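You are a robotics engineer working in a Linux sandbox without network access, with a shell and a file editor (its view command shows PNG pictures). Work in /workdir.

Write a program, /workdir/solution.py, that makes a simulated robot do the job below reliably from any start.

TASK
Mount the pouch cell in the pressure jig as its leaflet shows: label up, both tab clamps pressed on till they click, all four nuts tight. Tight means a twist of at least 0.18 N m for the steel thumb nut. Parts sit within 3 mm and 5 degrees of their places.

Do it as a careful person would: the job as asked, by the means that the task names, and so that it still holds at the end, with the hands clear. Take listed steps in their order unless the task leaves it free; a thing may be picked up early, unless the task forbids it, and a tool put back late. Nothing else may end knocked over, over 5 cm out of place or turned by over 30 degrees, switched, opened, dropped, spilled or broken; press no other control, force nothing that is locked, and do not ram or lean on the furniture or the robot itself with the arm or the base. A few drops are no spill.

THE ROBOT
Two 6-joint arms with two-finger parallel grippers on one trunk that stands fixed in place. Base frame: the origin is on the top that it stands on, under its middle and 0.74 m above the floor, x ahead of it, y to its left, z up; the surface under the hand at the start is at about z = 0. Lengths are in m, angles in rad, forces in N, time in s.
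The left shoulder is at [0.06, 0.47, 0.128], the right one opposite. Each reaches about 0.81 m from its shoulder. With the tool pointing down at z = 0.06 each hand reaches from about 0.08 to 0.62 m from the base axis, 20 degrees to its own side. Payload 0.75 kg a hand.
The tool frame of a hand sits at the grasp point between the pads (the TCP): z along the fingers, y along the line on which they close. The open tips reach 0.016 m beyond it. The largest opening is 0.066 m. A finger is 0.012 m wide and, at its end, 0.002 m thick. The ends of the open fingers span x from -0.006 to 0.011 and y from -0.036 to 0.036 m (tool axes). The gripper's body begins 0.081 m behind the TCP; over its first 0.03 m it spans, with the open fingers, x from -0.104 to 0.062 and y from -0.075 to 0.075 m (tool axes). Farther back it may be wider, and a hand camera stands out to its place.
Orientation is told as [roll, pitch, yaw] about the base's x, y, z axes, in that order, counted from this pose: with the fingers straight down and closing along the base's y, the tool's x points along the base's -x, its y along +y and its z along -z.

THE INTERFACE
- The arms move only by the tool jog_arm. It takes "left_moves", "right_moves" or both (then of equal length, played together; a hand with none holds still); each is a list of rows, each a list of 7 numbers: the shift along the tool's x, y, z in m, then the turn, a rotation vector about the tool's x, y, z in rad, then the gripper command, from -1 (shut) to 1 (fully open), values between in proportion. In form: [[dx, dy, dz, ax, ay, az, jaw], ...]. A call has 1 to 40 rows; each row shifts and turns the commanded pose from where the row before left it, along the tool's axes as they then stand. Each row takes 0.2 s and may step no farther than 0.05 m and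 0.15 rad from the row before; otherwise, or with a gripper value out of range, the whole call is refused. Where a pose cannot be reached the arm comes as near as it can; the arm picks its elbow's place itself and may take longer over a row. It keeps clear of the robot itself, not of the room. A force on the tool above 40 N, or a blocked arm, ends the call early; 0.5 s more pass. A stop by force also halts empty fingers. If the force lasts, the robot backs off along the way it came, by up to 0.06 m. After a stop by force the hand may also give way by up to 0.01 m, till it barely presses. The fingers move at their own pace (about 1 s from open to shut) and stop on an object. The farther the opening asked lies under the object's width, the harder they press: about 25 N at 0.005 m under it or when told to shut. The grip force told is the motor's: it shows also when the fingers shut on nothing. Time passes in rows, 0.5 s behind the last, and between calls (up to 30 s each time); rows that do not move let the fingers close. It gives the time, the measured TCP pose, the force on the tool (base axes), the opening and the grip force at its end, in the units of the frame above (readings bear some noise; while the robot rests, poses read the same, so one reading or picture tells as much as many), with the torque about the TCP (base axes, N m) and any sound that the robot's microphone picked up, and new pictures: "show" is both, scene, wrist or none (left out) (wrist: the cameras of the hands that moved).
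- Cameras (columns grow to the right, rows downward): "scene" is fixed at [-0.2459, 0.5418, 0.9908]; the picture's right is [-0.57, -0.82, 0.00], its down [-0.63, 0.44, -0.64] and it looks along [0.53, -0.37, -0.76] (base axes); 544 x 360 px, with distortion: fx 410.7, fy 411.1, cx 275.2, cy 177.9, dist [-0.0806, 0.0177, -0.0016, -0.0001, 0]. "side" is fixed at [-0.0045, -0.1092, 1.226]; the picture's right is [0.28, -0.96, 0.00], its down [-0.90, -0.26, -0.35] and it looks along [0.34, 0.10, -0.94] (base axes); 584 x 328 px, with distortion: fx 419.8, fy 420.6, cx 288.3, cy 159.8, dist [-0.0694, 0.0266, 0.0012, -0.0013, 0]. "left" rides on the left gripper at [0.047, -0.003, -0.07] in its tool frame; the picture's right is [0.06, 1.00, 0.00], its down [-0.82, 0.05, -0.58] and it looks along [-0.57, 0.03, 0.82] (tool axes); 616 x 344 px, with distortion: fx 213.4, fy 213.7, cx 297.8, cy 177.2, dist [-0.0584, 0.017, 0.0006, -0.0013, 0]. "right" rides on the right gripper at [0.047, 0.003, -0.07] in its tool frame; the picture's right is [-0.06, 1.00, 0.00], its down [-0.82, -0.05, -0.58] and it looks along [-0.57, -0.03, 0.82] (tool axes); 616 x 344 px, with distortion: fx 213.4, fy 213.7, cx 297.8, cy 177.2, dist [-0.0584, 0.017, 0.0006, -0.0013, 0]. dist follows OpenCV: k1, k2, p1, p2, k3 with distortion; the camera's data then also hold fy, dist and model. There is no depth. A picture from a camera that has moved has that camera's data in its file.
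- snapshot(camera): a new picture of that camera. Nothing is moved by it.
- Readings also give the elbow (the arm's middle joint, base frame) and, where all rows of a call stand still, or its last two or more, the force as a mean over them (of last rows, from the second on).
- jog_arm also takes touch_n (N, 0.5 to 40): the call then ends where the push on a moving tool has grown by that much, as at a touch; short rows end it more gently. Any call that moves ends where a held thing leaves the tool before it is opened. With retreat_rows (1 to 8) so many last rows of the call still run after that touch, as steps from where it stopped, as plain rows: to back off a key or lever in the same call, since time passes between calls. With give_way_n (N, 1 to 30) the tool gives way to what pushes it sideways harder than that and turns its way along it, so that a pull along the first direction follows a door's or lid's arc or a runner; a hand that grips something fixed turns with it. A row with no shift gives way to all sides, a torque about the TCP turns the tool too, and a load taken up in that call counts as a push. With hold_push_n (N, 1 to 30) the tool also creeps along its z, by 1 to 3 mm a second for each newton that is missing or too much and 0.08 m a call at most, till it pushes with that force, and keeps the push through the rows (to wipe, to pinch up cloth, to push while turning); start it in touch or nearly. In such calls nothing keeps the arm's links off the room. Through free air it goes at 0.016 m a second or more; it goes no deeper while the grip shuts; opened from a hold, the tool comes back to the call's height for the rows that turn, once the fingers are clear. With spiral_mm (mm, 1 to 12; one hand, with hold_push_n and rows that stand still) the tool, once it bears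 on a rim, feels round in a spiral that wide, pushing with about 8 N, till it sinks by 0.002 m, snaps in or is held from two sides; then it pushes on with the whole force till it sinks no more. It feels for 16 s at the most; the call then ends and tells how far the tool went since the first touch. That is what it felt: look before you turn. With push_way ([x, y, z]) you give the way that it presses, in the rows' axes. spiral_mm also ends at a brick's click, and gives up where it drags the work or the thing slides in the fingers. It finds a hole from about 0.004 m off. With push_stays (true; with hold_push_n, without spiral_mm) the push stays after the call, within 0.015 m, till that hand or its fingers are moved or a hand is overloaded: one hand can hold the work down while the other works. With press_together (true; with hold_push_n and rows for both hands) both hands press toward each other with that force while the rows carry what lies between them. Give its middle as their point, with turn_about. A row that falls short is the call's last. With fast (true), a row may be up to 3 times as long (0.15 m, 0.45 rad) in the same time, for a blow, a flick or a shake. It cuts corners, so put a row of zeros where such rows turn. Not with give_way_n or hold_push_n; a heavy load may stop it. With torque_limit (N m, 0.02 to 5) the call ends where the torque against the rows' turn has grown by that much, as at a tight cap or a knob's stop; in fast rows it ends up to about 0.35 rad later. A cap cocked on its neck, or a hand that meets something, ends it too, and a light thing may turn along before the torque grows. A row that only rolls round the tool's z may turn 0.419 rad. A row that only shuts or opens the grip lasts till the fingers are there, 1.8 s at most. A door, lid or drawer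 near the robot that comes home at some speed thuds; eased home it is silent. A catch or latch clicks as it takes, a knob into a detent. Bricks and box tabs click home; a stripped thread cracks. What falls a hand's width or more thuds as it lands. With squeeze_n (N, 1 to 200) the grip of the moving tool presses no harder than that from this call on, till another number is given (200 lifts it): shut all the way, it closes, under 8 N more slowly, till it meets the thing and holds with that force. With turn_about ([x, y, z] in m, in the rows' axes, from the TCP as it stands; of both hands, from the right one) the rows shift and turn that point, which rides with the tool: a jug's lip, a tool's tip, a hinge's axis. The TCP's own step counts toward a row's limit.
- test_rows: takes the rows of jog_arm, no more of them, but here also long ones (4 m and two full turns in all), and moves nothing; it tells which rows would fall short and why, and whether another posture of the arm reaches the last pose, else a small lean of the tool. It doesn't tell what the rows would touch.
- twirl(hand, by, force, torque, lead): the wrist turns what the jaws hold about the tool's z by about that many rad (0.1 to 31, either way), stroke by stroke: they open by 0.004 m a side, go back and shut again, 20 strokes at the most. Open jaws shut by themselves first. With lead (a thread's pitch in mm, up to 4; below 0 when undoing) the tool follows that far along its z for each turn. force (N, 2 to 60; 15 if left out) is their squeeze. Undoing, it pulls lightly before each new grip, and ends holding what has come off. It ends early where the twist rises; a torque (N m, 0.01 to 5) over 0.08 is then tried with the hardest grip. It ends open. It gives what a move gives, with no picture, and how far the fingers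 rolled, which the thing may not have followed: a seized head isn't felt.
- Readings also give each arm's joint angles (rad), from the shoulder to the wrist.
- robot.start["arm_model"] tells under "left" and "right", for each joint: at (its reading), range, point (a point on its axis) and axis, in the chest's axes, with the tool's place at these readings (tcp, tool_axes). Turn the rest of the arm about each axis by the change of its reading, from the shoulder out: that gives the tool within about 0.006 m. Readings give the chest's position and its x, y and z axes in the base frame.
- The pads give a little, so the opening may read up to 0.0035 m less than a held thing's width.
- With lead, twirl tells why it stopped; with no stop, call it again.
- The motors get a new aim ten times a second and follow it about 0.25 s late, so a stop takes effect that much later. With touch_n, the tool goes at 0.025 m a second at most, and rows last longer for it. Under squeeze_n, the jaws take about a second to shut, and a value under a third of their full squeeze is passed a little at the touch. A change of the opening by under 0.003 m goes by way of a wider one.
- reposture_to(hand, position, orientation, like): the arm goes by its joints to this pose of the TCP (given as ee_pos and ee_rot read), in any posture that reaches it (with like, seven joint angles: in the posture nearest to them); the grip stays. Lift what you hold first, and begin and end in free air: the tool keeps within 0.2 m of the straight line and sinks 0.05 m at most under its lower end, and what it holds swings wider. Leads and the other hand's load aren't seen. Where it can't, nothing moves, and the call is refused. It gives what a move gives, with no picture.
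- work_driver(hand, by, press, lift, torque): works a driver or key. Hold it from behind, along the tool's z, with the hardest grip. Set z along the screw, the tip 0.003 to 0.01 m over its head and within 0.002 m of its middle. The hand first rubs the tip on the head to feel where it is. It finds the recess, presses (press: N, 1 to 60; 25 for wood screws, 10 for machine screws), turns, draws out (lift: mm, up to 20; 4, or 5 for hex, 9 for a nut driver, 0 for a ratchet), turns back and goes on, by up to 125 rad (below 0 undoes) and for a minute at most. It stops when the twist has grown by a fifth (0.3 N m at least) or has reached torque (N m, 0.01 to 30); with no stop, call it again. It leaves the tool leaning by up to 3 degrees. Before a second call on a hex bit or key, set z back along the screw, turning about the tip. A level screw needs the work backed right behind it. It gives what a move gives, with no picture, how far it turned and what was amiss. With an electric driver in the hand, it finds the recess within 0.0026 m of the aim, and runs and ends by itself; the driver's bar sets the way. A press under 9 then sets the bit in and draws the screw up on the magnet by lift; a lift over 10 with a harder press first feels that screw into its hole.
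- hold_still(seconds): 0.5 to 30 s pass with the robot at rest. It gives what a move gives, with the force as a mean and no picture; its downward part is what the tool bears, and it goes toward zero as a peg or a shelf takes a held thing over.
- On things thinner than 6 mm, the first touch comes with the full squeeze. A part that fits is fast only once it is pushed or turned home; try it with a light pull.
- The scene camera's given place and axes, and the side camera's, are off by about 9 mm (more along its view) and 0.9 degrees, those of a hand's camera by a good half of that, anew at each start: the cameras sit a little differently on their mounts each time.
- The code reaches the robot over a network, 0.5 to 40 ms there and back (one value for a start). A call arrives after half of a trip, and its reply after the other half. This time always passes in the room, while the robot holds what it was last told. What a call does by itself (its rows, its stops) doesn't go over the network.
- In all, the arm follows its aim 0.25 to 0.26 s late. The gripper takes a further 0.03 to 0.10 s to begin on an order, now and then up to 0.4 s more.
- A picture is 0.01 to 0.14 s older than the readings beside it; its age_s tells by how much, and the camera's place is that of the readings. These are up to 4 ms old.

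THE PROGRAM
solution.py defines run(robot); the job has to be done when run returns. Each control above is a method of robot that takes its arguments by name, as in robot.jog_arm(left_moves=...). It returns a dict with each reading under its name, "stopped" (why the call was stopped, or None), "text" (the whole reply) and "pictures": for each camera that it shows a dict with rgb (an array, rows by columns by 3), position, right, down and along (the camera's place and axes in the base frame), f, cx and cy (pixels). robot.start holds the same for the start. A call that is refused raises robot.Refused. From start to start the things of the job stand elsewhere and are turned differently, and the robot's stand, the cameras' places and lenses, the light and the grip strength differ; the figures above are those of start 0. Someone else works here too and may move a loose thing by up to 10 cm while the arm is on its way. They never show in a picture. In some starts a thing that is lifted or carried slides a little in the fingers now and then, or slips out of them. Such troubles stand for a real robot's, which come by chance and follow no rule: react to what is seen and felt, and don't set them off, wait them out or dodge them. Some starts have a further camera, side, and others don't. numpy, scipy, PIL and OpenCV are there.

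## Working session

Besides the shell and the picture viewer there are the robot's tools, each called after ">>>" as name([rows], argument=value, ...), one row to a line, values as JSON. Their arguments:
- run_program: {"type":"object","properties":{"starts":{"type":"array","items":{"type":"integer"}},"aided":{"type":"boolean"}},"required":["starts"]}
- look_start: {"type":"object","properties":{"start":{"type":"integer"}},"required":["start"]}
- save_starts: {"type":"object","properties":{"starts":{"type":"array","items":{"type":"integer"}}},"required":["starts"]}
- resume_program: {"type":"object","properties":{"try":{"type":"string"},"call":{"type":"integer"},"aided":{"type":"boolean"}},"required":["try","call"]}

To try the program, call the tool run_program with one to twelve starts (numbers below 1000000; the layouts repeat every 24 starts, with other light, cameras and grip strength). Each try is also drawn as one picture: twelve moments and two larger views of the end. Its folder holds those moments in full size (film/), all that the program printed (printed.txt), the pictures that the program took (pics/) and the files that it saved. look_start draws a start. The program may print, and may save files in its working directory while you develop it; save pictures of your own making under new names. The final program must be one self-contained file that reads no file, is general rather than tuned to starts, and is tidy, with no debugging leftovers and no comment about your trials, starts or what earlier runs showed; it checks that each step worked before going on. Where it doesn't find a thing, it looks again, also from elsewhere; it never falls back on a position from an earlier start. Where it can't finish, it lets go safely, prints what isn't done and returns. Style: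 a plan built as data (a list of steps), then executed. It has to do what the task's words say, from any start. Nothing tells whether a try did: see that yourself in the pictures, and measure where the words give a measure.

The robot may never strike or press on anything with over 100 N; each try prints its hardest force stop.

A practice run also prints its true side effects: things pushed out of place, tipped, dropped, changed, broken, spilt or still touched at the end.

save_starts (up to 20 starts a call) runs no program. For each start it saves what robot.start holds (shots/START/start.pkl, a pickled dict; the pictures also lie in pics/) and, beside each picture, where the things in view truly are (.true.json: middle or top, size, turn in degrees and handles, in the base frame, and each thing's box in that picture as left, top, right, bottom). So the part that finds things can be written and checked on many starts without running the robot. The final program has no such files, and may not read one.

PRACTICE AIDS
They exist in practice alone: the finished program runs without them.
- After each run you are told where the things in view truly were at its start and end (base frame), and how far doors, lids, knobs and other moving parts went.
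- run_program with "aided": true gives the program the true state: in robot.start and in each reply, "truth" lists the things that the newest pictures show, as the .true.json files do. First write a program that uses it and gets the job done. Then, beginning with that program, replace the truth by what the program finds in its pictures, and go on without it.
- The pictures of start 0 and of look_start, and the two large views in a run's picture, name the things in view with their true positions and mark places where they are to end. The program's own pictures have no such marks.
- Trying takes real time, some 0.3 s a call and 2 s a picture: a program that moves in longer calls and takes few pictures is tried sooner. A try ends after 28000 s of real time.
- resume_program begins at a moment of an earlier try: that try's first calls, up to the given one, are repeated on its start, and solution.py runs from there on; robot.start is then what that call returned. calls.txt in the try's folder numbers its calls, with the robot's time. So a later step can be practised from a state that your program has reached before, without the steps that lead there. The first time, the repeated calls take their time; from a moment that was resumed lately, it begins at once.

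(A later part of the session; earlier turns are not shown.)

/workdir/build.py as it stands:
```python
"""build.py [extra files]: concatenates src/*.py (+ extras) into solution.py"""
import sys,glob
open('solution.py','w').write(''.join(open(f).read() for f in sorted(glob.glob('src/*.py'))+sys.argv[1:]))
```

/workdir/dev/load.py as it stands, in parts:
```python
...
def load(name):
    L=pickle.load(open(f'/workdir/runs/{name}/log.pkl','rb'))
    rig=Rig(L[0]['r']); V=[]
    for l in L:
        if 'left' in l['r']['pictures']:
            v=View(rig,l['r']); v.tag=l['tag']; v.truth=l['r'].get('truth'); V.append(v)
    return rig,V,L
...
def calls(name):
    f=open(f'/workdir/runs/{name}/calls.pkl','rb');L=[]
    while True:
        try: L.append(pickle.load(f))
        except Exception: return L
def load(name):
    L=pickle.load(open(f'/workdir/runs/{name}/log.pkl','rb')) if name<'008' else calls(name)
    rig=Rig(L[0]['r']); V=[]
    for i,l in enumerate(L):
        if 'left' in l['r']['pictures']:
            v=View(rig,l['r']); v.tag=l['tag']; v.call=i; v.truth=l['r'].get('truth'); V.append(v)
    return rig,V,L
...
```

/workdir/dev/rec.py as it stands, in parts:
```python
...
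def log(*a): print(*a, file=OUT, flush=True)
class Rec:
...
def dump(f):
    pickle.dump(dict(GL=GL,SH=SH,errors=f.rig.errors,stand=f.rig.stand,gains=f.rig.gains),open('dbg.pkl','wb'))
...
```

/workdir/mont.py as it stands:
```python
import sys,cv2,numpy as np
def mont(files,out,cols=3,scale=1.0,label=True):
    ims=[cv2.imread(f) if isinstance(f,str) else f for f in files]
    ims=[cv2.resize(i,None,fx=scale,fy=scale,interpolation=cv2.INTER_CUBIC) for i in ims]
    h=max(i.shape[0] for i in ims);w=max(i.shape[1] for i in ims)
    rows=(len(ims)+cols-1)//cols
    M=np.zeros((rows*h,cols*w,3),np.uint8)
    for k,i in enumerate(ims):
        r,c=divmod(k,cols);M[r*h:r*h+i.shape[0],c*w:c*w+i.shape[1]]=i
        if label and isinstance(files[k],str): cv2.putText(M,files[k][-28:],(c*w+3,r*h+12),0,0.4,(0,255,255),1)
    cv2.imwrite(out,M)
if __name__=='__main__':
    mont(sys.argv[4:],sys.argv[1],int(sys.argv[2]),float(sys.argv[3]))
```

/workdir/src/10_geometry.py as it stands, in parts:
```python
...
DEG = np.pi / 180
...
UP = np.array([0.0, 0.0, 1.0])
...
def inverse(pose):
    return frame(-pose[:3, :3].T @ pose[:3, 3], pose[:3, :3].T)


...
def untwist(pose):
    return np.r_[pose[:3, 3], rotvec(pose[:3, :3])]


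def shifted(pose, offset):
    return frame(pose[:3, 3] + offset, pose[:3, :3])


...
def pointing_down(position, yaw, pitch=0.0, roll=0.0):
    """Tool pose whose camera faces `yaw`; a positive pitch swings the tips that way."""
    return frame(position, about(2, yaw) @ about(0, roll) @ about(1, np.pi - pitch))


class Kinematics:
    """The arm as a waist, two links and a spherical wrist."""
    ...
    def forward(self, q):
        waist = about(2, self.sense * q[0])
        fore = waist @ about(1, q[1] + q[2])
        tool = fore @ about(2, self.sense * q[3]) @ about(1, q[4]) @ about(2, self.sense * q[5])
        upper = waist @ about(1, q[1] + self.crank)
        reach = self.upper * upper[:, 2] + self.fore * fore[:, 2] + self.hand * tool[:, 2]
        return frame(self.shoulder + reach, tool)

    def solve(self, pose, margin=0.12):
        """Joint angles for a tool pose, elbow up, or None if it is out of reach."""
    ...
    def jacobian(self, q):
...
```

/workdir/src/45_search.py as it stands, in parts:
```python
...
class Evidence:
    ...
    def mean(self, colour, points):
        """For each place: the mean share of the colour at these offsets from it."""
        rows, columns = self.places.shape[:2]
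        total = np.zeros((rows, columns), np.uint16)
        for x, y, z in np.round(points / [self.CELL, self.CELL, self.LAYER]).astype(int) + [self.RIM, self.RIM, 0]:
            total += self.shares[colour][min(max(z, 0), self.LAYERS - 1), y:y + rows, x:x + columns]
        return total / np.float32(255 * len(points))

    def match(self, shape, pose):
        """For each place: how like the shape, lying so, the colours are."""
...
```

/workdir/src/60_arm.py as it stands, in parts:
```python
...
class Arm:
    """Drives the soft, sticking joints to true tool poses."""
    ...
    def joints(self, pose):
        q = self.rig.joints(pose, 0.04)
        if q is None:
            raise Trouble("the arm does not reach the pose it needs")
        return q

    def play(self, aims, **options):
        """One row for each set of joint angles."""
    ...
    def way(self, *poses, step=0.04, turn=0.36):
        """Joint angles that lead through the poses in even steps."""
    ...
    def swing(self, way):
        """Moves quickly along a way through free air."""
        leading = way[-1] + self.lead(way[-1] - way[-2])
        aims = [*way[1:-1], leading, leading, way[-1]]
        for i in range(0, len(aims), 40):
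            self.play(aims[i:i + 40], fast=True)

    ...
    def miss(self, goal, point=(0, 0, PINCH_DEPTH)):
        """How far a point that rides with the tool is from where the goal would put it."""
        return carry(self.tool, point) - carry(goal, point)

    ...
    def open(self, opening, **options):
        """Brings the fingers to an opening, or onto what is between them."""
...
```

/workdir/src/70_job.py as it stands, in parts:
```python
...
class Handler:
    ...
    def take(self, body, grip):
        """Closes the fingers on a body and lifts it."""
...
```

```bash
cd /workdir && cat > dev/tx.py <<'E'
from load import *
import re
L=calls(sys.argv[1])
for i in range(int(sys.argv[2]),min(len(L),int(sys.argv[3]))):
    if L[i]['name']=='snapshot':continue
    r=L[i]['r'];t=[l for l in r['text'].split('\n') if not re.match(r'(left_|right_|chest|t:)',l)]
    print(i,L[i]['name'][:5],r['t'],np.array(r['left_ee_pos'])*1e3,r['left_ft_force'],'%.1f'%(r['left_opening']*1e3),' '.join(t)[:int(sys.argv[4]) if len(sys.argv)>4 else 300])
E
cat > dev/gl.py <<'E'
from load import *
D=pickle.load(open(f'runs/{sys.argv[1]}/dbg.pkl','rb'))
for s,g,q,l,c,free,t in D['GL'][int(sys.argv[2]):int(sys.argv[3])]: print('%.0f'%t,c,'want',(g-s)*1e3,'lead',l*1e3,'err',(q-g)*1e3)
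E
python dev/tx.py 013_start8 42 50;python dev/tx.py 013_start18 44 50; python dev/tx.py 013_start12 69 73; python dev/gl.py 013_start12 0 20
```

```text
43 jog_a 74.4 [ 84.1 329.5  56.2] [-1.5, -0.1, -2.1] 66.0 left joints allow a turn about the tool's z of: [0.698, 0.0]
45 jog_a 75.4 [ 85.2 329.8  48.8] [1.3, 0.3, 6.1] 66.0 left hand out of reach, approached as far as the arm can: row 2 (row 2: the arm would meet the robot's body; short by 0.007 m and 0.0 rad) left joints allow a turn about the tool's z of: [0.524, 0.0]
46 jog_a 76.2 [ 85.1 329.9  48.7] [0.9, -0.3, 4.4] 66.0 left hand out of reach, approached as far as the arm can: row 1 (row 1: the arm would meet the robot's body; short by 0.01 m and 0.035 rad) left joints allow a turn about the tool's z of: [0.524, 0.0]
48 jog_a 77.2 [ 82.4 340.6  54.5] [-0.2, 2.0, -3.5] 66.0 left hand out of reach, approached as far as the arm can: row 2 (row 2: the arm would meet the robot's body; short by 0.005 m and 0.0 rad) left joints allow a turn about the tool's z of: [0.524, 0.0]
49 jog_a 77.9 [ 82.5 340.5  54.6] [-1.0, 2.0, -2.8] 66.0 left hand out of reach, approached as far as the arm can: row 1 (row 1: the arm would meet the robot's body; short by 0.027 m and 0.07 rad) left joints allow a turn about the tool's z of: [0.524, 0.0]
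45 jog_a 74.8 [183.1 411.1  69.4] [0.7, 1.0, 5.3] 66.0 left hand out of reach, approached as far as the arm can: row 2 (row 2: the arm would meet the robot's body; short by 0.009 m and 0.0 rad) left joints allow a turn about the tool's z of: [0.524, 0.0]
46 jog_a 75.6 [183.3 411.1  69.3] [0.3, 1.5, 4.1] 66.0 left hand out of reach, approached as far as the arm can: row 1 (row 1: the arm would meet the robot's body; short by 0.012 m and 0.035 rad) left joints allow a turn about the tool's z of: [0.524, 0.0]
48 jog_a 76.8 [177.4 414.2  89.5] [-2.0, 1.9, 3.8] 66.0 left hand out of reach, approached as far as the arm can: row 3 (row 3: the arm would meet the robot's body; short by 0.006 m and 0.0 rad) left joints allow a turn about the tool's z of: [0.524, 0.0]
69 jog_a 102.5 [345.7 253.3  62.6] [0.3, 0.3, 1.1] 49.0 left joints allow a turn about the tool's z of: [2.269, -3.665]
70 jog_a 103.6 [345.5 253.5  62.7] [-0.7, -0.4, 0.1] 49.0 left joints allow a turn about the tool's z of: [2.269, -3.665]
71 jog_a 104.7 [345.4 253.5  62.7] [-0.3, 1.5, 0.2] 49.0 left joints allow a turn about the tool's z of: [2.269, -3.665]
72 jog_a 105.9 [346.8 250.6  60.3] [0.7, -0.4, 4.5] 49.0 left joints allow a turn about the tool's z of: [2.269, -3.665] stops so far: 1, the hardest at 45 N stopped in row 4 (left hand): the force on the tool passed its limit at 45 N (the readings are from after the stop); the commanded pose is now the measured one
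74 2 want [ -2.2  27.6  26.9  16.7 -69.   -8.1] lead [-2.  10.   7.5  2.5 -3.5 -3. ] err [ -1.5  10.2  -0.9 -16.    2.8   9.4]
75 2 want [  1.4  43.4  28.2  16.1 -83.7  -9.7] lead [ 2.   4.9  7.9  5.  -4.9 -6. ] err [ -1.8   4.2  -1.3 -14.1   3.7   4.9]
77 1 want [ -0.6   7.9   5.2  16.3 -18.4  -8.6] lead [-0.7  3.   8.6  5.  -6.8 -6. ] err [ -0.2  -0.4   2.8 -15.6  -0.8   6.3]
78 1 want [ 0.2  0.4 -2.8 15.6  0.8 -6.3] lead [ 0.5  1.2 -7.5  5.   2.8 -6. ] err [ -0.3  -0.6   2.3 -19.    0.5  15.5]
79 1 want [  0.3   0.6  -2.3  19.   -0.5 -15.5] lead [ 0.8  1.8 -8.7  5.  -3.  -6. ] err [ -0.7   1.3   0.4 -19.1   1.9  10.3]
80 1 want [  0.7  -1.3  -0.4  19.1  -1.9 -10.3] lead [  2.1 -10.   -3.8   5.   -6.4  -6. ] err [ -1.5   0.4   0.4 -16.5  -0.7   8. ]
81 1 want [ 1.5 -0.4 -0.4 16.5  0.7 -8. ] lead [ 2.9 -3.9 -3.5  5.   2.6 -6. ] err [ -1.4   0.3   0.9 -16.8  -0.7   8.1]
82 1 want [ 1.4 -0.3 -0.9 16.8  0.7 -8.1] lead [ 3.6 -3.  -8.4  5.   2.3 -6. ] err [ -1.4   1.5   0.2 -20.4   0.8  12.9]
83 1 want [  1.4  -1.5  -0.2  20.4  -0.8 -12.9] lead [  4.  -10.2  -1.5   5.   -4.8  -6. ] err [ -1.2   1.4   0.2 -18.5   1.7   9.9]
85 1 want [ 1.2 -1.4 -0.2 18.5 -1.7 -9.9] lead [  4.  -10.9  -1.6   5.   -6.   -6. ] err [ -0.5   1.1   0.3 -20.4  -1.8  12.8]
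89 4 want [  0.1 -94.5 -50.6   1.9 145.1  -2.8] lead [  0.4 -11.4  -8.9   5.    3.5  -6. ] err [ -1.6   3.7   3.4 -14.4   0.1   9.8]
95 7 want [  -7.9   87.8  134.2   16.2 -225.   -15.5] lead [-1.2  3.2  7.2  5.  -5.1 -6. ] err [ 1.2  1.1 -0.4 -7.2  2.9  2.7]
97 1 want [  1.2  14.7  11.9   2.4 -26.8   5.6] lead [ 4.   3.   7.4  5.  -6.6  3. ] err [ 0.6  1.4 -4.3 -2.2  4.7  7.1]
98 1 want [-0.6 -1.4  4.3  2.2 -4.7 -7.1] lead [ -1.1 -13.3   9.5   5.   -7.   -6. ] err [ 0.6  1.5 -3.7 -6.7 -0.2  5.2]
99 1 want [-0.6 -1.5  3.7  6.7  0.2 -5.2] lead [ -1.1 -14.1  11.4   5.    0.7  -6. ] err [  0.9   1.3  -1.4 -10.1   1.8   8.7]
100 1 want [-0.9 -1.3  1.4 10.1 -1.8 -8.7] lead [ -1.7 -14.7  12.1   5.   -6.9  -6. ] err [-1.4  1.4 -0.7 -3.2 -2.4  0.5]
101 1 want [ 1.4 -1.4  0.7  3.2  2.4 -0.5] lead [  3.7 -15.4   8.7   5.    3.4  -2.8] err [ 0.5  1.1 -1.  -7.   1.9 10.7]
102 1 want [ -0.5  -1.1   1.    7.   -1.9 -10.7] lead [ -0.9 -16.   12.4   5.   -5.7  -6. ] err [ 0.5  1.3 -0.7 -6.4 -1.2  5.7]
104 1 want [-0.5 -1.3  0.7  6.4  1.2 -5.7] lead [ -0.9 -16.6   8.3   5.    2.5  -6. ] err [ 0.5  0.6 -0.  -6.5 -0.3  8.6]
105 1 want [-0.5 -0.6  0.   6.5  0.3 -8.6] lead [ -0.9 -10.    0.1   5.    0.8  -6. ] err [ 0.6  0.5  0.1 -6.4 -0.2  8.7]
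```

```bash
cd /workdir && cat dev/x1.py; grep -l reposture dev/*.py; python dev/tx.py 013_start12 0 4; python dev/tx.py 012_start0 28 33;  python dev/tx.py 013_start12 66 69
```

```text
def run(robot):
    robot=Rec(robot);arm=Arm(robot);survey0(arm)
    rng=np.random.default_rng(1);k=arm.rig.kinematics
    for trial in range(12):
        T=pointing_down([0.3+rng.uniform(-.06,.06),0.21+rng.uniform(-.06,.06),0.17],-0.8+rng.uniform(-1,1))
        TAG[0]='swing';arm.swing(T);g=arm.joints(T);mode=trial%4
        log('mode',mode)
        for it in range(6):
            e=g-arm.q;log('E',mode,it,*np.round(e*1000,2),*np.round((T-arm.tool)[:3,3]*1000,2))
            TAG[0]='settle'
            if it==5: break
            if mode==0: arm.aim=g-0.5*e;l=arm.lead(e);arm.play([g+l,g+l,g])
            if mode==1: arm.aim=g-0.8*e;l=arm.lead(e)*0.8;arm.play([g+l,g+l,g])
            if mode==2: arm.aim=g-0.5*e;l=arm.lead(e)*0.7;arm.play([g+l,g+l,g+l,g])
            if mode==3:
                arm.aim=g-0.7*e;l=arm.STICKING*np.sign(e);arm.play([g+l*a for a in(1.6,-1.5,1.4,-1.3,1.2,-1.1,1,-.8,0)])
    TAG[0]='idle'
    for i in range(10):
        arm.play([arm.aim]*3);log('idle',(g-arm.q)*1000,arm.reply['left_mean force'])
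dev/x2.py
0 start 0.0 [327.1 450.2 262.1] [0.0, -0.6, -0.4] 65.9 
1 jog_a 2.6 [503.2 282.8 158.1] [-13.1, 5.0, -4.5] 65.9 left joints allow a turn about the tool's z of: [3.665, -2.269]
3 jog_a 4.6 [404.6 363.6 146.2] [0.7, -0.5, -1.3] 65.9 left joints allow a turn about the tool's z of: [3.491, -2.443]
29 jog_a 33.5 [237.  138.  196.8] [-1.0, 0.6, -2.8] 66.0 left joints allow a turn about the tool's z of: [2.967, -2.967]
30 jog_a 38.0 [279.4  59.1 194.7] [1.5, -0.5, 5.3] 66.0 left joints allow a turn about the tool's z of: [2.967, -2.967]
31 repos 40.8 [279.1  59.4 194.1] [0.8, 0.2, 4.0] 66.0 
32 jog_a 42.8 [278.9  59.5 193.6] [0.6, 1.3, 5.0] 66.0 right joints allow a turn about the tool's z of: [0.175, -5.76]
66 jog_a 98.8 [345.8 253.8  62.8] [1.5, -1.3, 1.8] 49.0 left joints allow a turn about the tool's z of: [2.269, -3.665]
67 jog_a 100.1 [345.9 253.3  62.4] [2.1, -2.1, 2.6] 49.0 left joints allow a turn about the tool's z of: [2.269, -3.665]
68 jog_a 101.2 [345.4 253.7  62.7] [-1.9, 0.8, 0.6] 49.0 left joints allow a turn about the tool's z of: [2.269, -3.665]
```

View /workdir/v/a.png

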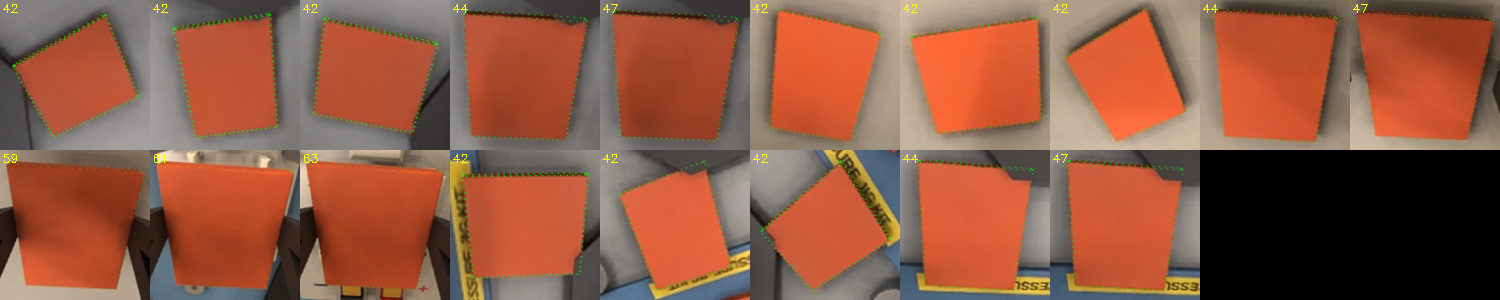

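```bash
cd /workdir && cat > dev/x4.py <<'E'

def run(robot):
    robot=Rec(robot);arm=Arm(robot);k=arm.rig.kinematics;rng=np.random.default_rng(1)
    T=pointing_down([.33,.3,.22],0)
    arm.take(robot.reposture_to(hand='left',position=T[:3,3].tolist(),orientation=[0,0,0],like=robot.start['left_joint angles']));arm.aim=k.solve(T);log(arm.reply['t'],(arm.q-arm.aim)*1e3)
    R=[]
    def pl(aims,tag): a0=arm.aim;arm.play(aims);R.append((tag,a0,aims,arm.q,arm.reply['t']))
    for r,z in((.3,.1),(.42,.15)):
        T=pointing_down([.06+r*np.cos(-.1),.47+r*np.sin(-.1),z],.4);arm.swing(arm.way(T));g=arm.aim
        for s in [*np.arange(0,11),*np.arange(10,-11,-1),*np.arange(-10,11)]:
            pl([g+s*.0025*np.array([.4,1,-1,.6,.6,.6])],'ramp')
    pickle.dump(R,open('R.pkl','wb'))
    # self collision map
    for b in (0,-.4,-.8,-1.3):
      for z in (.02,):
        for r in (.13,.145,.16,.18,.2,.22,.25):
            o=''
            for y in np.arange(-165,166,30)*DEG:
                P=[k.forward(arm.aim)]+[pointing_down([.06+rr*np.cos(b),.47+rr*np.sin(b),zz],b+yy) for rr,zz,yy in((.35,.1,0),(.35,.1,y),(r,z,y))]
                t=robot.test_rows(left_moves=[[*untwist(inverse(a)@c).tolist(),1] for a,c in zip(P,P[1:])])
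                o+='X' if 'body' in t['text'] else '.' if 'short' not in t['text'] else '?'
            log(b,z,r,o)
    log(t)
E
python build.py dev/rec.py dev/x4.py
```

```text
(no output)
```

>>> run_program(starts=[12], aided=true)

```text
start 12: the program ran to its end; ended at 85 s after 445 calls; force stops 0; side effects: none; picture: runs/014_start12/film.png
truly, at the start (base frame, m): jig base middle [0.346, 0.228, 0.056], turned 8.0 degrees; silicone pad middle [0.131, 0.223, 0.004], turned 117.0 degrees; silicone pad middle [0.212, 0.427, 0.01], turned 5.0 degrees; pouch cell middle [0.122, 0.339, 0.005], turned 16.0 degrees; pressure plate middle [0.368, 0.393, 0.02], turned -108.0 degrees; black top plate middle [0.475, 0.12, 0.021], turned -90.0 degrees; blue spring middle [0.261, 0.351, 0.021], turned 144.0 degrees; blue spring middle [0.391, -0.012, 0.021], turned -24.0 degrees; blue spring middle [0.526, -0.07, 0.021], turned -37.0 degrees; blue spring middle [0.4, -0.076, 0.021], turned -117.0 degrees; black tab clamp middle [0.338, -0.074, 0.016], turned 47.0 degrees; red tab clamp middle [0.511, 0.381, 0.016], turned 64.0 degrees; steel thumb nut middle [0.153, 0.099, 0.007], turned 138.0 degrees; steel thumb nut middle [0.261, -0.068, 0.013], turned -125.0 degrees; steel thumb nut middle [0.438, 0.009, 0.013], turned -141.0 degrees; steel thumb nut middle [0.323, 0.101, 0.013], turned -100.0 degrees
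truly, at the end (base frame, m): jig base middle [0.346, 0.228, 0.056], turned 8.0 degrees; silicone pad middle [0.131, 0.223, 0.004], turned 117.0 degrees; silicone pad middle [0.212, 0.427, 0.01], turned 5.0 degrees; pouch cell middle [0.122, 0.339, 0.005], turned 16.0 degrees; pressure plate middle [0.368, 0.393, 0.02], turned -108.0 degrees; black top plate middle [0.475, 0.12, 0.021], turned -90.0 degrees; blue spring middle [0.261, 0.351, 0.021], turned 144.0 degrees; blue spring middle [0.391, -0.012, 0.021], turned -24.0 degrees; blue spring middle [0.526, -0.07, 0.021], turned -37.0 degrees; blue spring middle [0.4, -0.076, 0.021], turned -117.0 degrees; black tab clamp middle [0.338, -0.074, 0.016], turned 47.0 degrees; red tab clamp middle [0.511, 0.381, 0.016], turned 64.0 degrees; steel thumb nut middle [0.153, 0.099, 0.007], turned 138.0 degrees; steel thumb nut middle [0.261, -0.068, 0.013], turned -125.0 degrees; steel thumb nut middle [0.438, 0.009, 0.013], turned -141.0 degrees; steel thumb nut middle [0.323, 0.101, 0.013], turned -100.0 degrees
```

```bash
cd /workdir && cut -c1-400 runs/014_start12/log.txt | awk 'NR==1||NR>29{print;next}{printf "%s   ",$0; if((NR-1)%7==0)print ""}'; cat > dev/t.py <<'E'
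from load import *
R=pickle.load(open('runs/014_start12/R.pkl','rb'));ims=[]
for h in (R[:53],R[53:]):
    A=np.array([r[2][-1] for r in h]);Q=np.array([r[3] for r in h]);g=A[0]
    for j in range(6):
        im=np.full((250,250,3),255,np.uint8);s=4500 if j in(1,2) else 7500
        for m in np.arange(-.025,.026,.005): cv2.line(im,(int(125+m*s),0),(int(125+m*s),250),(220,)*3);cv2.line(im,(0,int(125+m*s)),(250,int(125+m*s)),(220,)*3)
        cv2.line(im,(0,250),(250,0),(0,180,0));P=np.c_[125+(A-g)[:,j]*s,125-(Q-g)[:,j]*s].round().astype(np.int32);cv2.polylines(im,[P],False,(0,0,200));[cv2.circle(im,tuple(p),2,(0,0,0)) for p in P.tolist()];ims.append(im)
mont(ims,'v/a.png',6)
E
python dev/t.py
```

```text
1.3 [-1.9  3.1  8.9 -2.5  4.3 -2.2]
0 0.02 0.13 XXXXXXXXXXXX   0 0.02 0.145 XXXXXXXXXXXX   0 0.02 0.16 .XXXX..XXXX.   0 0.02 0.18 ............   0 0.02 0.2 ............   0 0.02 0.22 ............   0 0.02 0.25 ............   
-0.4 0.02 0.13 XXXXXXXXXXXX   -0.4 0.02 0.145 XXXXXX.XXXXX   -0.4 0.02 0.16 .XXXX..XXXX.   -0.4 0.02 0.18 ............   -0.4 0.02 0.2 ............   -0.4 0.02 0.22 ............   -0.4 0.02 0.25 ............   
-0.8 0.02 0.13 XXXXXXXXXXXX   -0.8 0.02 0.145 XXXXX.XXXXXX   -0.8 0.02 0.16 .XXXX..XXXX.   -0.8 0.02 0.18 ............   -0.8 0.02 0.2 ............   -0.8 0.02 0.22 ............   -0.8 0.02 0.25 ............   
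-1.3 0.02 0.13 XXXXXXXXXXXX   -1.3 0.02 0.145 XXXXX..XXXXX   -1.3 0.02 0.16 .XXXX..XXXX.   -1.3 0.02 0.18 ............   -1.3 0.02 0.2 ............   -1.3 0.02 0.22 ............   -1.3 0.02 0.25 ............   
{'stopped': None, 'text': 'every row is in reach', 'every row is in reach': '', 'truth': [{'name': 'jig base', 'centre': [0.346, 0.228, 0.056], 'size': [0.13, 0.135, 0.099], 'yaw': 8.0, 'tilt': 0, 'foot_top_z': [0.006, 0.105]}, {'name': 'silicone pad', 'centre': [0.131, 0.223, 0.004], 'size': [0.05, 0.06, 0.008], 'yaw': 117.0, 'tilt': 0, 'foot_top_z': [0.0, 0.008]}, {'name': 'silicone pad', 'centr
```

View /workdir/v/a.png

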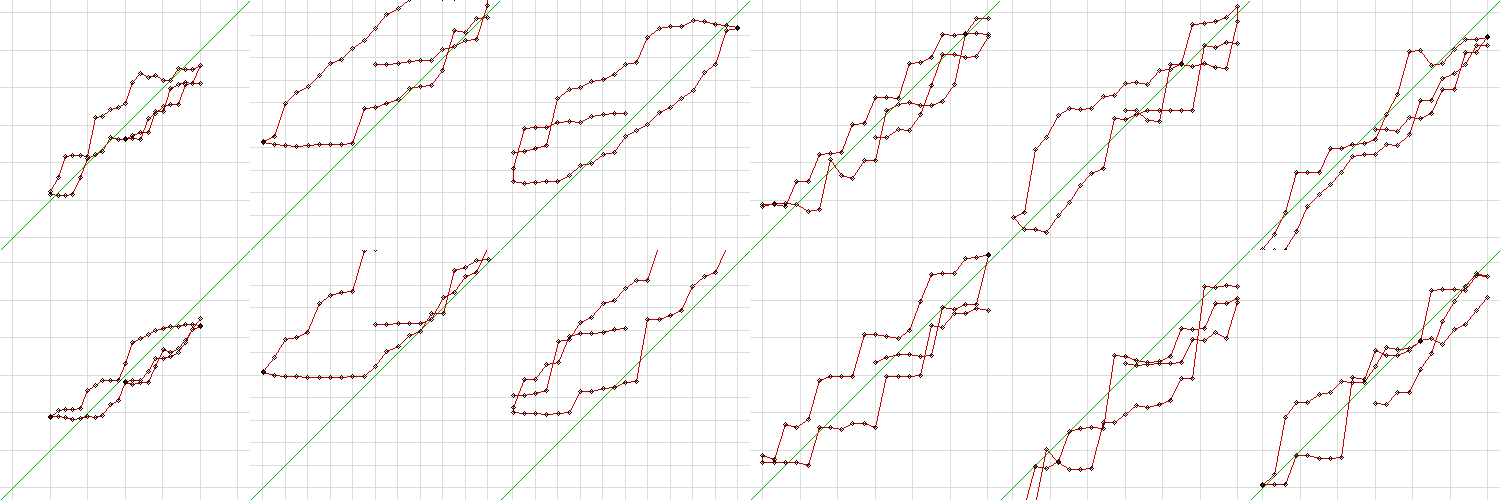

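```bash
cd /workdir && cat > dev/t.py <<'E'
from load import *
R=pickle.load(open('runs/014_start12/R.pkl','rb'));L=calls('014_start12');k=Kinematics(L[0]['r']);rep={l['r']['t']:l['r'] for l in L if l['name']=='jog_arm'}
for i in list(range(11,32)):
    _,a0,aims,q,t=R[i];r=rep[t];J=k.jacobian(q);tau=J.T@np.r_[r['left_ft_force'],r['left_torque']]
    print(i,'dq',(q-R[i-1][3])*1e3,'q-a',(q-aims[-1])*1e3,'tau',tau*10,'cart',J@(q-R[i-1][3])*1e3)
print(J@(aims[-1]-a0)*1e3)
E
python dev/t.py
```

```text
11 dq [ 0.   2.3 -3.   0.2  2.  -0. ] q-a [-2.   3.9 12.5 -2.9  0.9 -3.2] tau [-1.4  8.4 32.4 -2.1 14.4 -0.3] cart [ 0.5 -0.1  0.1 -0.1  1.4  0. ]
12 dq [-0.6 -0.1 -0.4  0.3 -1.5 -0.3] q-a [-1.6  6.3  9.6 -1.2  0.9 -2. ] tau [ 0.6  3.4  6.  -0.8  4.3 -0.6] cart [ 0.5  0.1  0.1 -0.4 -2.   0.4]
13 dq [ 0.  -0.   0.2  0.  -0.5  0. ] q-a [-0.6  8.8  7.3  0.3  1.9 -0.5] tau [-0.1 -0.2  0.8 -1.2  2.6 -0.4] cart [ 0.  -0.  -0.1 -0.  -0.3  0. ]
14 dq [ 0.2 -0.6  0.3 -0.4 -0.3 -1.3] q-a [ 0.7 10.8  5.1  1.5  3.1 -0.3] tau [ 1.2  0.2 -3.4 -0.1 -0.  -0. ] cart [-0.  -0.   0.1  0.2 -0.6 -1.7]
15 dq [-1.7  0.1 -0.1  0.2 -0.  -1.9] q-a [-0.  13.3  2.5  3.1  4.5 -0.7] tau [ 0.9  0.4 -7.5 -0.4 -5.6 -0.3] cart [ 0.1  0.5  0.  -0.2 -0.  -0.1]
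16 dq [ 0.   0.2  1.4 -3.  -5.2 -0.3] q-a [ 1.  16.   1.4  1.6  0.8  0.5] tau [  0.5  -2.7 -29.    1.5 -15.1   0.2] cart [ 0.6  0.5 -0.5  2.3 -3.9 -1.7]
17 dq [ 0.7 -0.2  2.2 -0.7 -0.9  2. ] q-a [ 2.7 18.3  1.1  2.4  1.4  4. ] tau [  1.8  -1.6 -28.5   2.6 -15.4   0.3] cart [-0.5 -0.  -0.5  0.7  1.   1. ]
18 dq [-0.3 -0.3  0.5 -0.2 -0.1 -0.1] q-a [ 3.4 20.5 -0.9  3.8  2.8  5.3] tau [  1.4  -0.7 -32.2   2.6 -19.6   0.6] cart [-0.1  0.1 -0.   0.2  0.   0.1]
19 dq [ 0.5 -1.9  1.9 -4.7 -1.9 -5.7] q-a [ 4.9 21.1 -1.5  0.6  2.4  1.1] tau [ -1.3  -0.4 -33.4   0.8 -18.9   0.8] cart [-0.1  0.7  0.1  3.8 -2.3 -8.4]
20 dq [-1.1 -1.3  0.6  0.2  0.4 -2.6] q-a [ 4.7 22.2 -3.4  2.2  4.3  0. ] tau [ -2.2  -2.5 -33.3  -0.5 -18.5   0.4] cart [-0.2  0.3  0.2 -0.2 -0.3 -1.4]
21 dq [-2.9 -3.3  3.5  0.  -0.2 -3.4] q-a [ 2.9 21.5 -2.4  3.7  5.6 -1.9] tau [  0.1  -0.  -31.7   1.4 -19.    0.5] cart [-0.9  1.   0.1 -0.1  0.  -0.6]
22 dq [-0.5 -2.7  1.4 -3.5 -1.6 -0.4] q-a [ 3.4 21.3 -3.5  1.8  5.5 -0.9] tau [  3.2  -2.1 -35.3   3.1 -19.4   0.3] cart [ 0.   0.8  0.4  2.8 -3.1 -1.6]
23 dq [-0.3 -1.7  1.3 -0.2 -0.1 -0.1] q-a [ 4.1 22.1 -4.7  3.1  6.9  0.5] tau [  3.9   0.7 -28.7   3.9 -17.4   0.7] cart [-0.3  0.2  0.2  0.1 -0.6  0.1]
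24 dq [-0.9 -2.5  2.6 -3.7 -1.7 -0.6] q-a [ 4.2 22.1 -4.6  0.9  6.8  1.4] tau [ -0.8   0.5 -31.4   0.5 -18.4   0.4] cart [-0.4  1.   0.   3.1 -1.8 -1.4]
25 dq [-0.1 -0.9  1.1 -0.1 -0.1 -0. ] q-a [ 5.1 23.7 -6.   2.3  8.2  2.9] tau [  0.9  -0.1 -32.1   1.5 -19.1   0.2] cart [-0.3  0.1 -0.   0.1  0.1  0. ]
26 dq [-5.3 -2.5  2.  -0.2  0.2 -3.1] q-a [ 0.8 23.7 -6.6  3.6  9.8  1.3] tau [  1.3  -1.2 -30.6   1.4 -17.3   0.2] cart [-0.5  1.7  0.2  0.1 -0.4  2.1]
27 dq [ 0.2 -2.5  1.8 -3.6 -1.  -0.1] q-a [ 2.  23.6 -7.3  1.6 10.3  2.7] tau [  1.9  -0.7 -29.7   2.2 -16.9   0.6] cart [-0.2  0.6  0.3  3.  -2.1 -1.9]
28 dq [-0.  -1.2  4.1 -0.  -2.8 -0. ] q-a [ 3.  24.9 -5.7  3.   9.   4.2] tau [  2.8   0.7 -31.4   2.9 -19.1   0.6] cart [-0.8  0.1 -0.7  0.   0.   0. ]
29 dq [-0.1 -2.6  1.8 -3.3 -1.7 -5.3] q-a [ 3.9 24.8 -6.4  1.2  8.7  0.4] tau [ -0.3  -2.4 -32.2   1.1 -17.3   0.7] cart [-0.1  0.6  0.3  2.6 -2.7 -6.7]
30 dq [-2.8 -7.3  7.5  0.3 -8.3 -2.9] q-a [ 2.1 20.  -1.4  3.   1.9 -1. ] tau [  1.9   1.7 -26.9   1.4 -16.5   0.8] cart [-0.6  0.8  0.2 -1.  -8.1 -0.1]
31 dq [-1.9 -1.2  0.5 -0.1 -0.7 -1.9] q-a [ 1.2 21.4 -3.4  4.4  2.7 -1.5] tau [ -0.8   0.6 -28.3  -0.4 -16.9   0.2] cart [ 0.1  0.6  0.2 -0.1 -1.3 -0.1]
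[-0.4  0.6  0.1  1.2 -1.6 -1.2]
```

```bash
cd /workdir && cat > dev/x4.py <<'E'

def run(robot):
    robot=Rec(robot);arm=Arm(robot);k=arm.rig.kinematics;rng=np.random.default_rng(1)
    T=pointing_down([.33,.3,.22],0)
    arm.take(robot.reposture_to(hand='left',position=T[:3,3].tolist(),orientation=[0,0,0],like=robot.start['left_joint angles']));arm.aim=k.solve(T)
    R=[]
    for trial in range(12):
        n=(1,2,4)[trial%3];r=rng.uniform(.3,.42)
        T=pointing_down([.06+r*np.cos(-.1),.47+r*np.sin(-.1),rng.uniform(.08,.13)],rng.uniform(-1,1));arm.swing(arm.way(T));g=arm.aim
        d=arm.joints(shifted(T,.012*UP))-g;d=np.where(abs(d)<.012,.012,d);bias=.001*np.array([-1,0,4,-1,-4,-1]);d=d+.001*np.array([0,-20,-14,0,4,0])
        for it in range(5):
            arm.play([g+bias+d]*2+[g+bias+d*(1-(i+1)/n) for i in range(n)]);R.append((n,it,arm.q-g,arm.miss(T)))
            bias=bias+(g-arm.q)*(1 if it<1 else .7)*(it<4)
        arm.play([arm.aim]*5);R.append((n,5,arm.q-g,arm.miss(T)))
        for s in range(1,4):
            T2=shifted(T,-.002*s*UP);g2=arm.joints(T2);arm.play([g2+bias]);R.append((n,5+s,arm.q-g2,arm.miss(T2)))
    pickle.dump(R,open('R.pkl','wb'))
E
python build.py dev/rec.py dev/x4.py
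```

```text
(no output)
```

>>> run_program(starts=[12], aided=true)

```text
start 12: the program ran to its end; ended at 146 s after 121 calls; force stops 0; side effects: none; picture: runs/015_start12/film.png
truly, at the start (base frame, m): jig base middle [0.346, 0.228, 0.056], turned 8.0 degrees; silicone pad middle [0.131, 0.223, 0.004], turned 117.0 degrees; silicone pad middle [0.212, 0.427, 0.01], turned 5.0 degrees; pouch cell middle [0.122, 0.339, 0.005], turned 16.0 degrees; pressure plate middle [0.368, 0.393, 0.02], turned -108.0 degrees; black top plate middle [0.475, 0.12, 0.021], turned -90.0 degrees; blue spring middle [0.261, 0.351, 0.021], turned 144.0 degrees; blue spring middle [0.391, -0.012, 0.021], turned -24.0 degrees; blue spring middle [0.526, -0.07, 0.021], turned -37.0 degrees; blue spring middle [0.4, -0.076, 0.021], turned -117.0 degrees; black tab clamp middle [0.338, -0.074, 0.016], turned 47.0 degrees; red tab clamp middle [0.511, 0.381, 0.016], turned 64.0 degrees; steel thumb nut middle [0.153, 0.099, 0.007], turned 138.0 degrees; steel thumb nut middle [0.261, -0.068, 0.013], turned -125.0 degrees; steel thumb nut middle [0.438, 0.009, 0.013], turned -141.0 degrees; steel thumb nut middle [0.323, 0.101, 0.013], turned -100.0 degrees
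truly, at the end (base frame, m): jig base middle [0.346, 0.228, 0.056], turned 8.0 degrees; silicone pad middle [0.131, 0.223, 0.004], turned 117.0 degrees; silicone pad middle [0.212, 0.427, 0.01], turned 5.0 degrees; pouch cell middle [0.122, 0.339, 0.005], turned 16.0 degrees; pressure plate middle [0.368, 0.393, 0.02], turned -108.0 degrees; black top plate middle [0.475, 0.12, 0.021], turned -90.0 degrees; blue spring middle [0.261, 0.351, 0.021], turned 144.0 degrees; blue spring middle [0.391, -0.012, 0.021], turned -24.0 degrees; blue spring middle [0.526, -0.07, 0.021], turned -37.0 degrees; blue spring middle [0.4, -0.076, 0.021], turned -117.0 degrees; black tab clamp middle [0.338, -0.074, 0.016], turned 47.0 degrees; red tab clamp middle [0.511, 0.381, 0.016], turned 64.0 degrees; steel thumb nut middle [0.153, 0.099, 0.007], turned 138.0 degrees; steel thumb nut middle [0.261, -0.068, 0.013], turned -125.0 degrees; steel thumb nut middle [0.438, 0.009, 0.013], turned -141.0 degrees; steel thumb nut middle [0.323, 0.101, 0.013], turned -100.0 degrees
```

```bash
cd /workdir && cat > dev/t.py <<'E'
from load import *
R=pickle.load(open(sorted(glob.glob('runs/*/R.pkl'))[-1],'rb'));np.set_printoptions(precision=2)
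for n in sorted(set(r[0] for r in R)):
  for it in range(9):
    A=np.array([np.r_[r[2],r[3]] for r in R if r[0]==n and r[1]==it])*1e3;print(n,it,np.sqrt((A**2).mean(0)),A[:,6:].mean(0))
E
python dev/t.py
```

```text
1 0 [0.69 8.13 4.13 2.63 2.83 1.91 1.31 0.31 3.44] [-1.3  -0.23 -2.23]
1 1 [1.44 1.2  2.43 2.78 4.93 1.66 0.5  0.28 0.46] [ 0.06 -0.24 -0.43]
1 2 [2.01 1.52 1.38 2.97 2.27 6.06 0.28 0.51 0.32] [-0.22  0.47 -0.19]
1 3 [2.88 3.46 2.92 2.15 2.11 6.3  0.53 0.78 0.36] [ 0.17 -0.26 -0.12]
1 4 [3.63 1.1  2.14 4.2  1.5  8.57 0.46 0.62 0.43] [ 0.38 -0.43  0.24]
1 5 [3.02 2.44 0.99 4.2  2.29 7.93 0.28 0.28 0.95] [-0.13  0.01 -0.69]
1 6 [2.8  2.12 1.46 4.45 2.36 7.86 0.47 0.23 0.43] [ 0.    0.1  -0.23]
1 7 [2.34 3.28 2.21 4.44 2.22 7.2  0.28 0.54 0.63] [-0.09  0.41  0.14]
1 8 [2.23 3.93 2.29 4.45 1.71 7.19 0.43 0.49 0.78] [-0.09  0.4   0.27]
2 0 [1.61 2.9  5.   3.54 2.35 2.4  1.6  0.76 1.84] [-1.56 -0.14 -1.76]
2 1 [2.17 2.65 4.62 3.66 5.7  4.5  0.53 0.68 0.38] [ 0.31 -0.03 -0.09]
2 2 [1.66 1.94 2.34 2.18 3.99 6.37 0.35 0.24 0.46] [-0.34  0.12 -0.21]
2 3 [1.88 0.6  0.98 3.8  1.79 4.36 0.3  0.29 0.22] [-0.02  0.23  0.08]
2 4 [0.68 1.8  2.6  2.16 3.45 2.03 0.24 0.27 0.6 ] [-0.15 -0.12 -0.23]
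2 5 [1.06 2.21 3.35 2.01 3.83 2.14 0.35 0.32 1.21] [-0.32  0.17 -1.  ]
2 6 [1.24 2.7  2.61 2.03 3.55 2.02 0.43 0.43 0.56] [-0.26  0.26 -0.33]
2 7 [1.2  3.15 3.48 1.87 3.46 2.43 0.36 0.38 0.37] [ 0.18  0.27 -0.26]
2 8 [1.19 3.07 2.5  1.77 2.35 2.21 0.62 0.39 0.55] [-0.02  0.29 -0.02]
4 0 [2.09 6.44 4.94 2.41 5.02 2.86 1.43 0.7  3.7 ] [-1.41 -0.22 -3.17]
4 1 [1.88 5.3  2.51 1.9  4.83 2.67 0.35 0.42 1.67] [ 0.02 -0.17 -0.82]
4 2 [1.12 0.72 2.53 1.32 2.49 3.53 0.69 0.22 0.67] [ 0.14  0.1  -0.07]
4 3 [1.71 1.75 3.85 1.61 3.64 4.3  0.65 0.43 0.76] [-0.18  0.06 -0.46]
4 4 [2.02 2.09 1.3  2.12 1.82 3.1  0.17 0.53 0.97] [-0.08  0.32  0.63]
4 5 [1.92 2.58 2.02 2.64 2.06 2.43 0.6  0.9  1.07] [-0.48  0.73  0.05]
4 6 [1.92 3.04 3.21 2.57 4.07 1.85 0.55 0.97 1.44] [0.08 0.86 0.67]
4 7 [2.35 4.34 3.67 2.77 4.35 1.58 0.56 1.09 1.88] [0.14 1.   1.23]
4 8 [2.25 5.03 3.48 2.73 3.35 1.58 0.75 1.1  2.5 ] [0.16 1.05 1.29]
```

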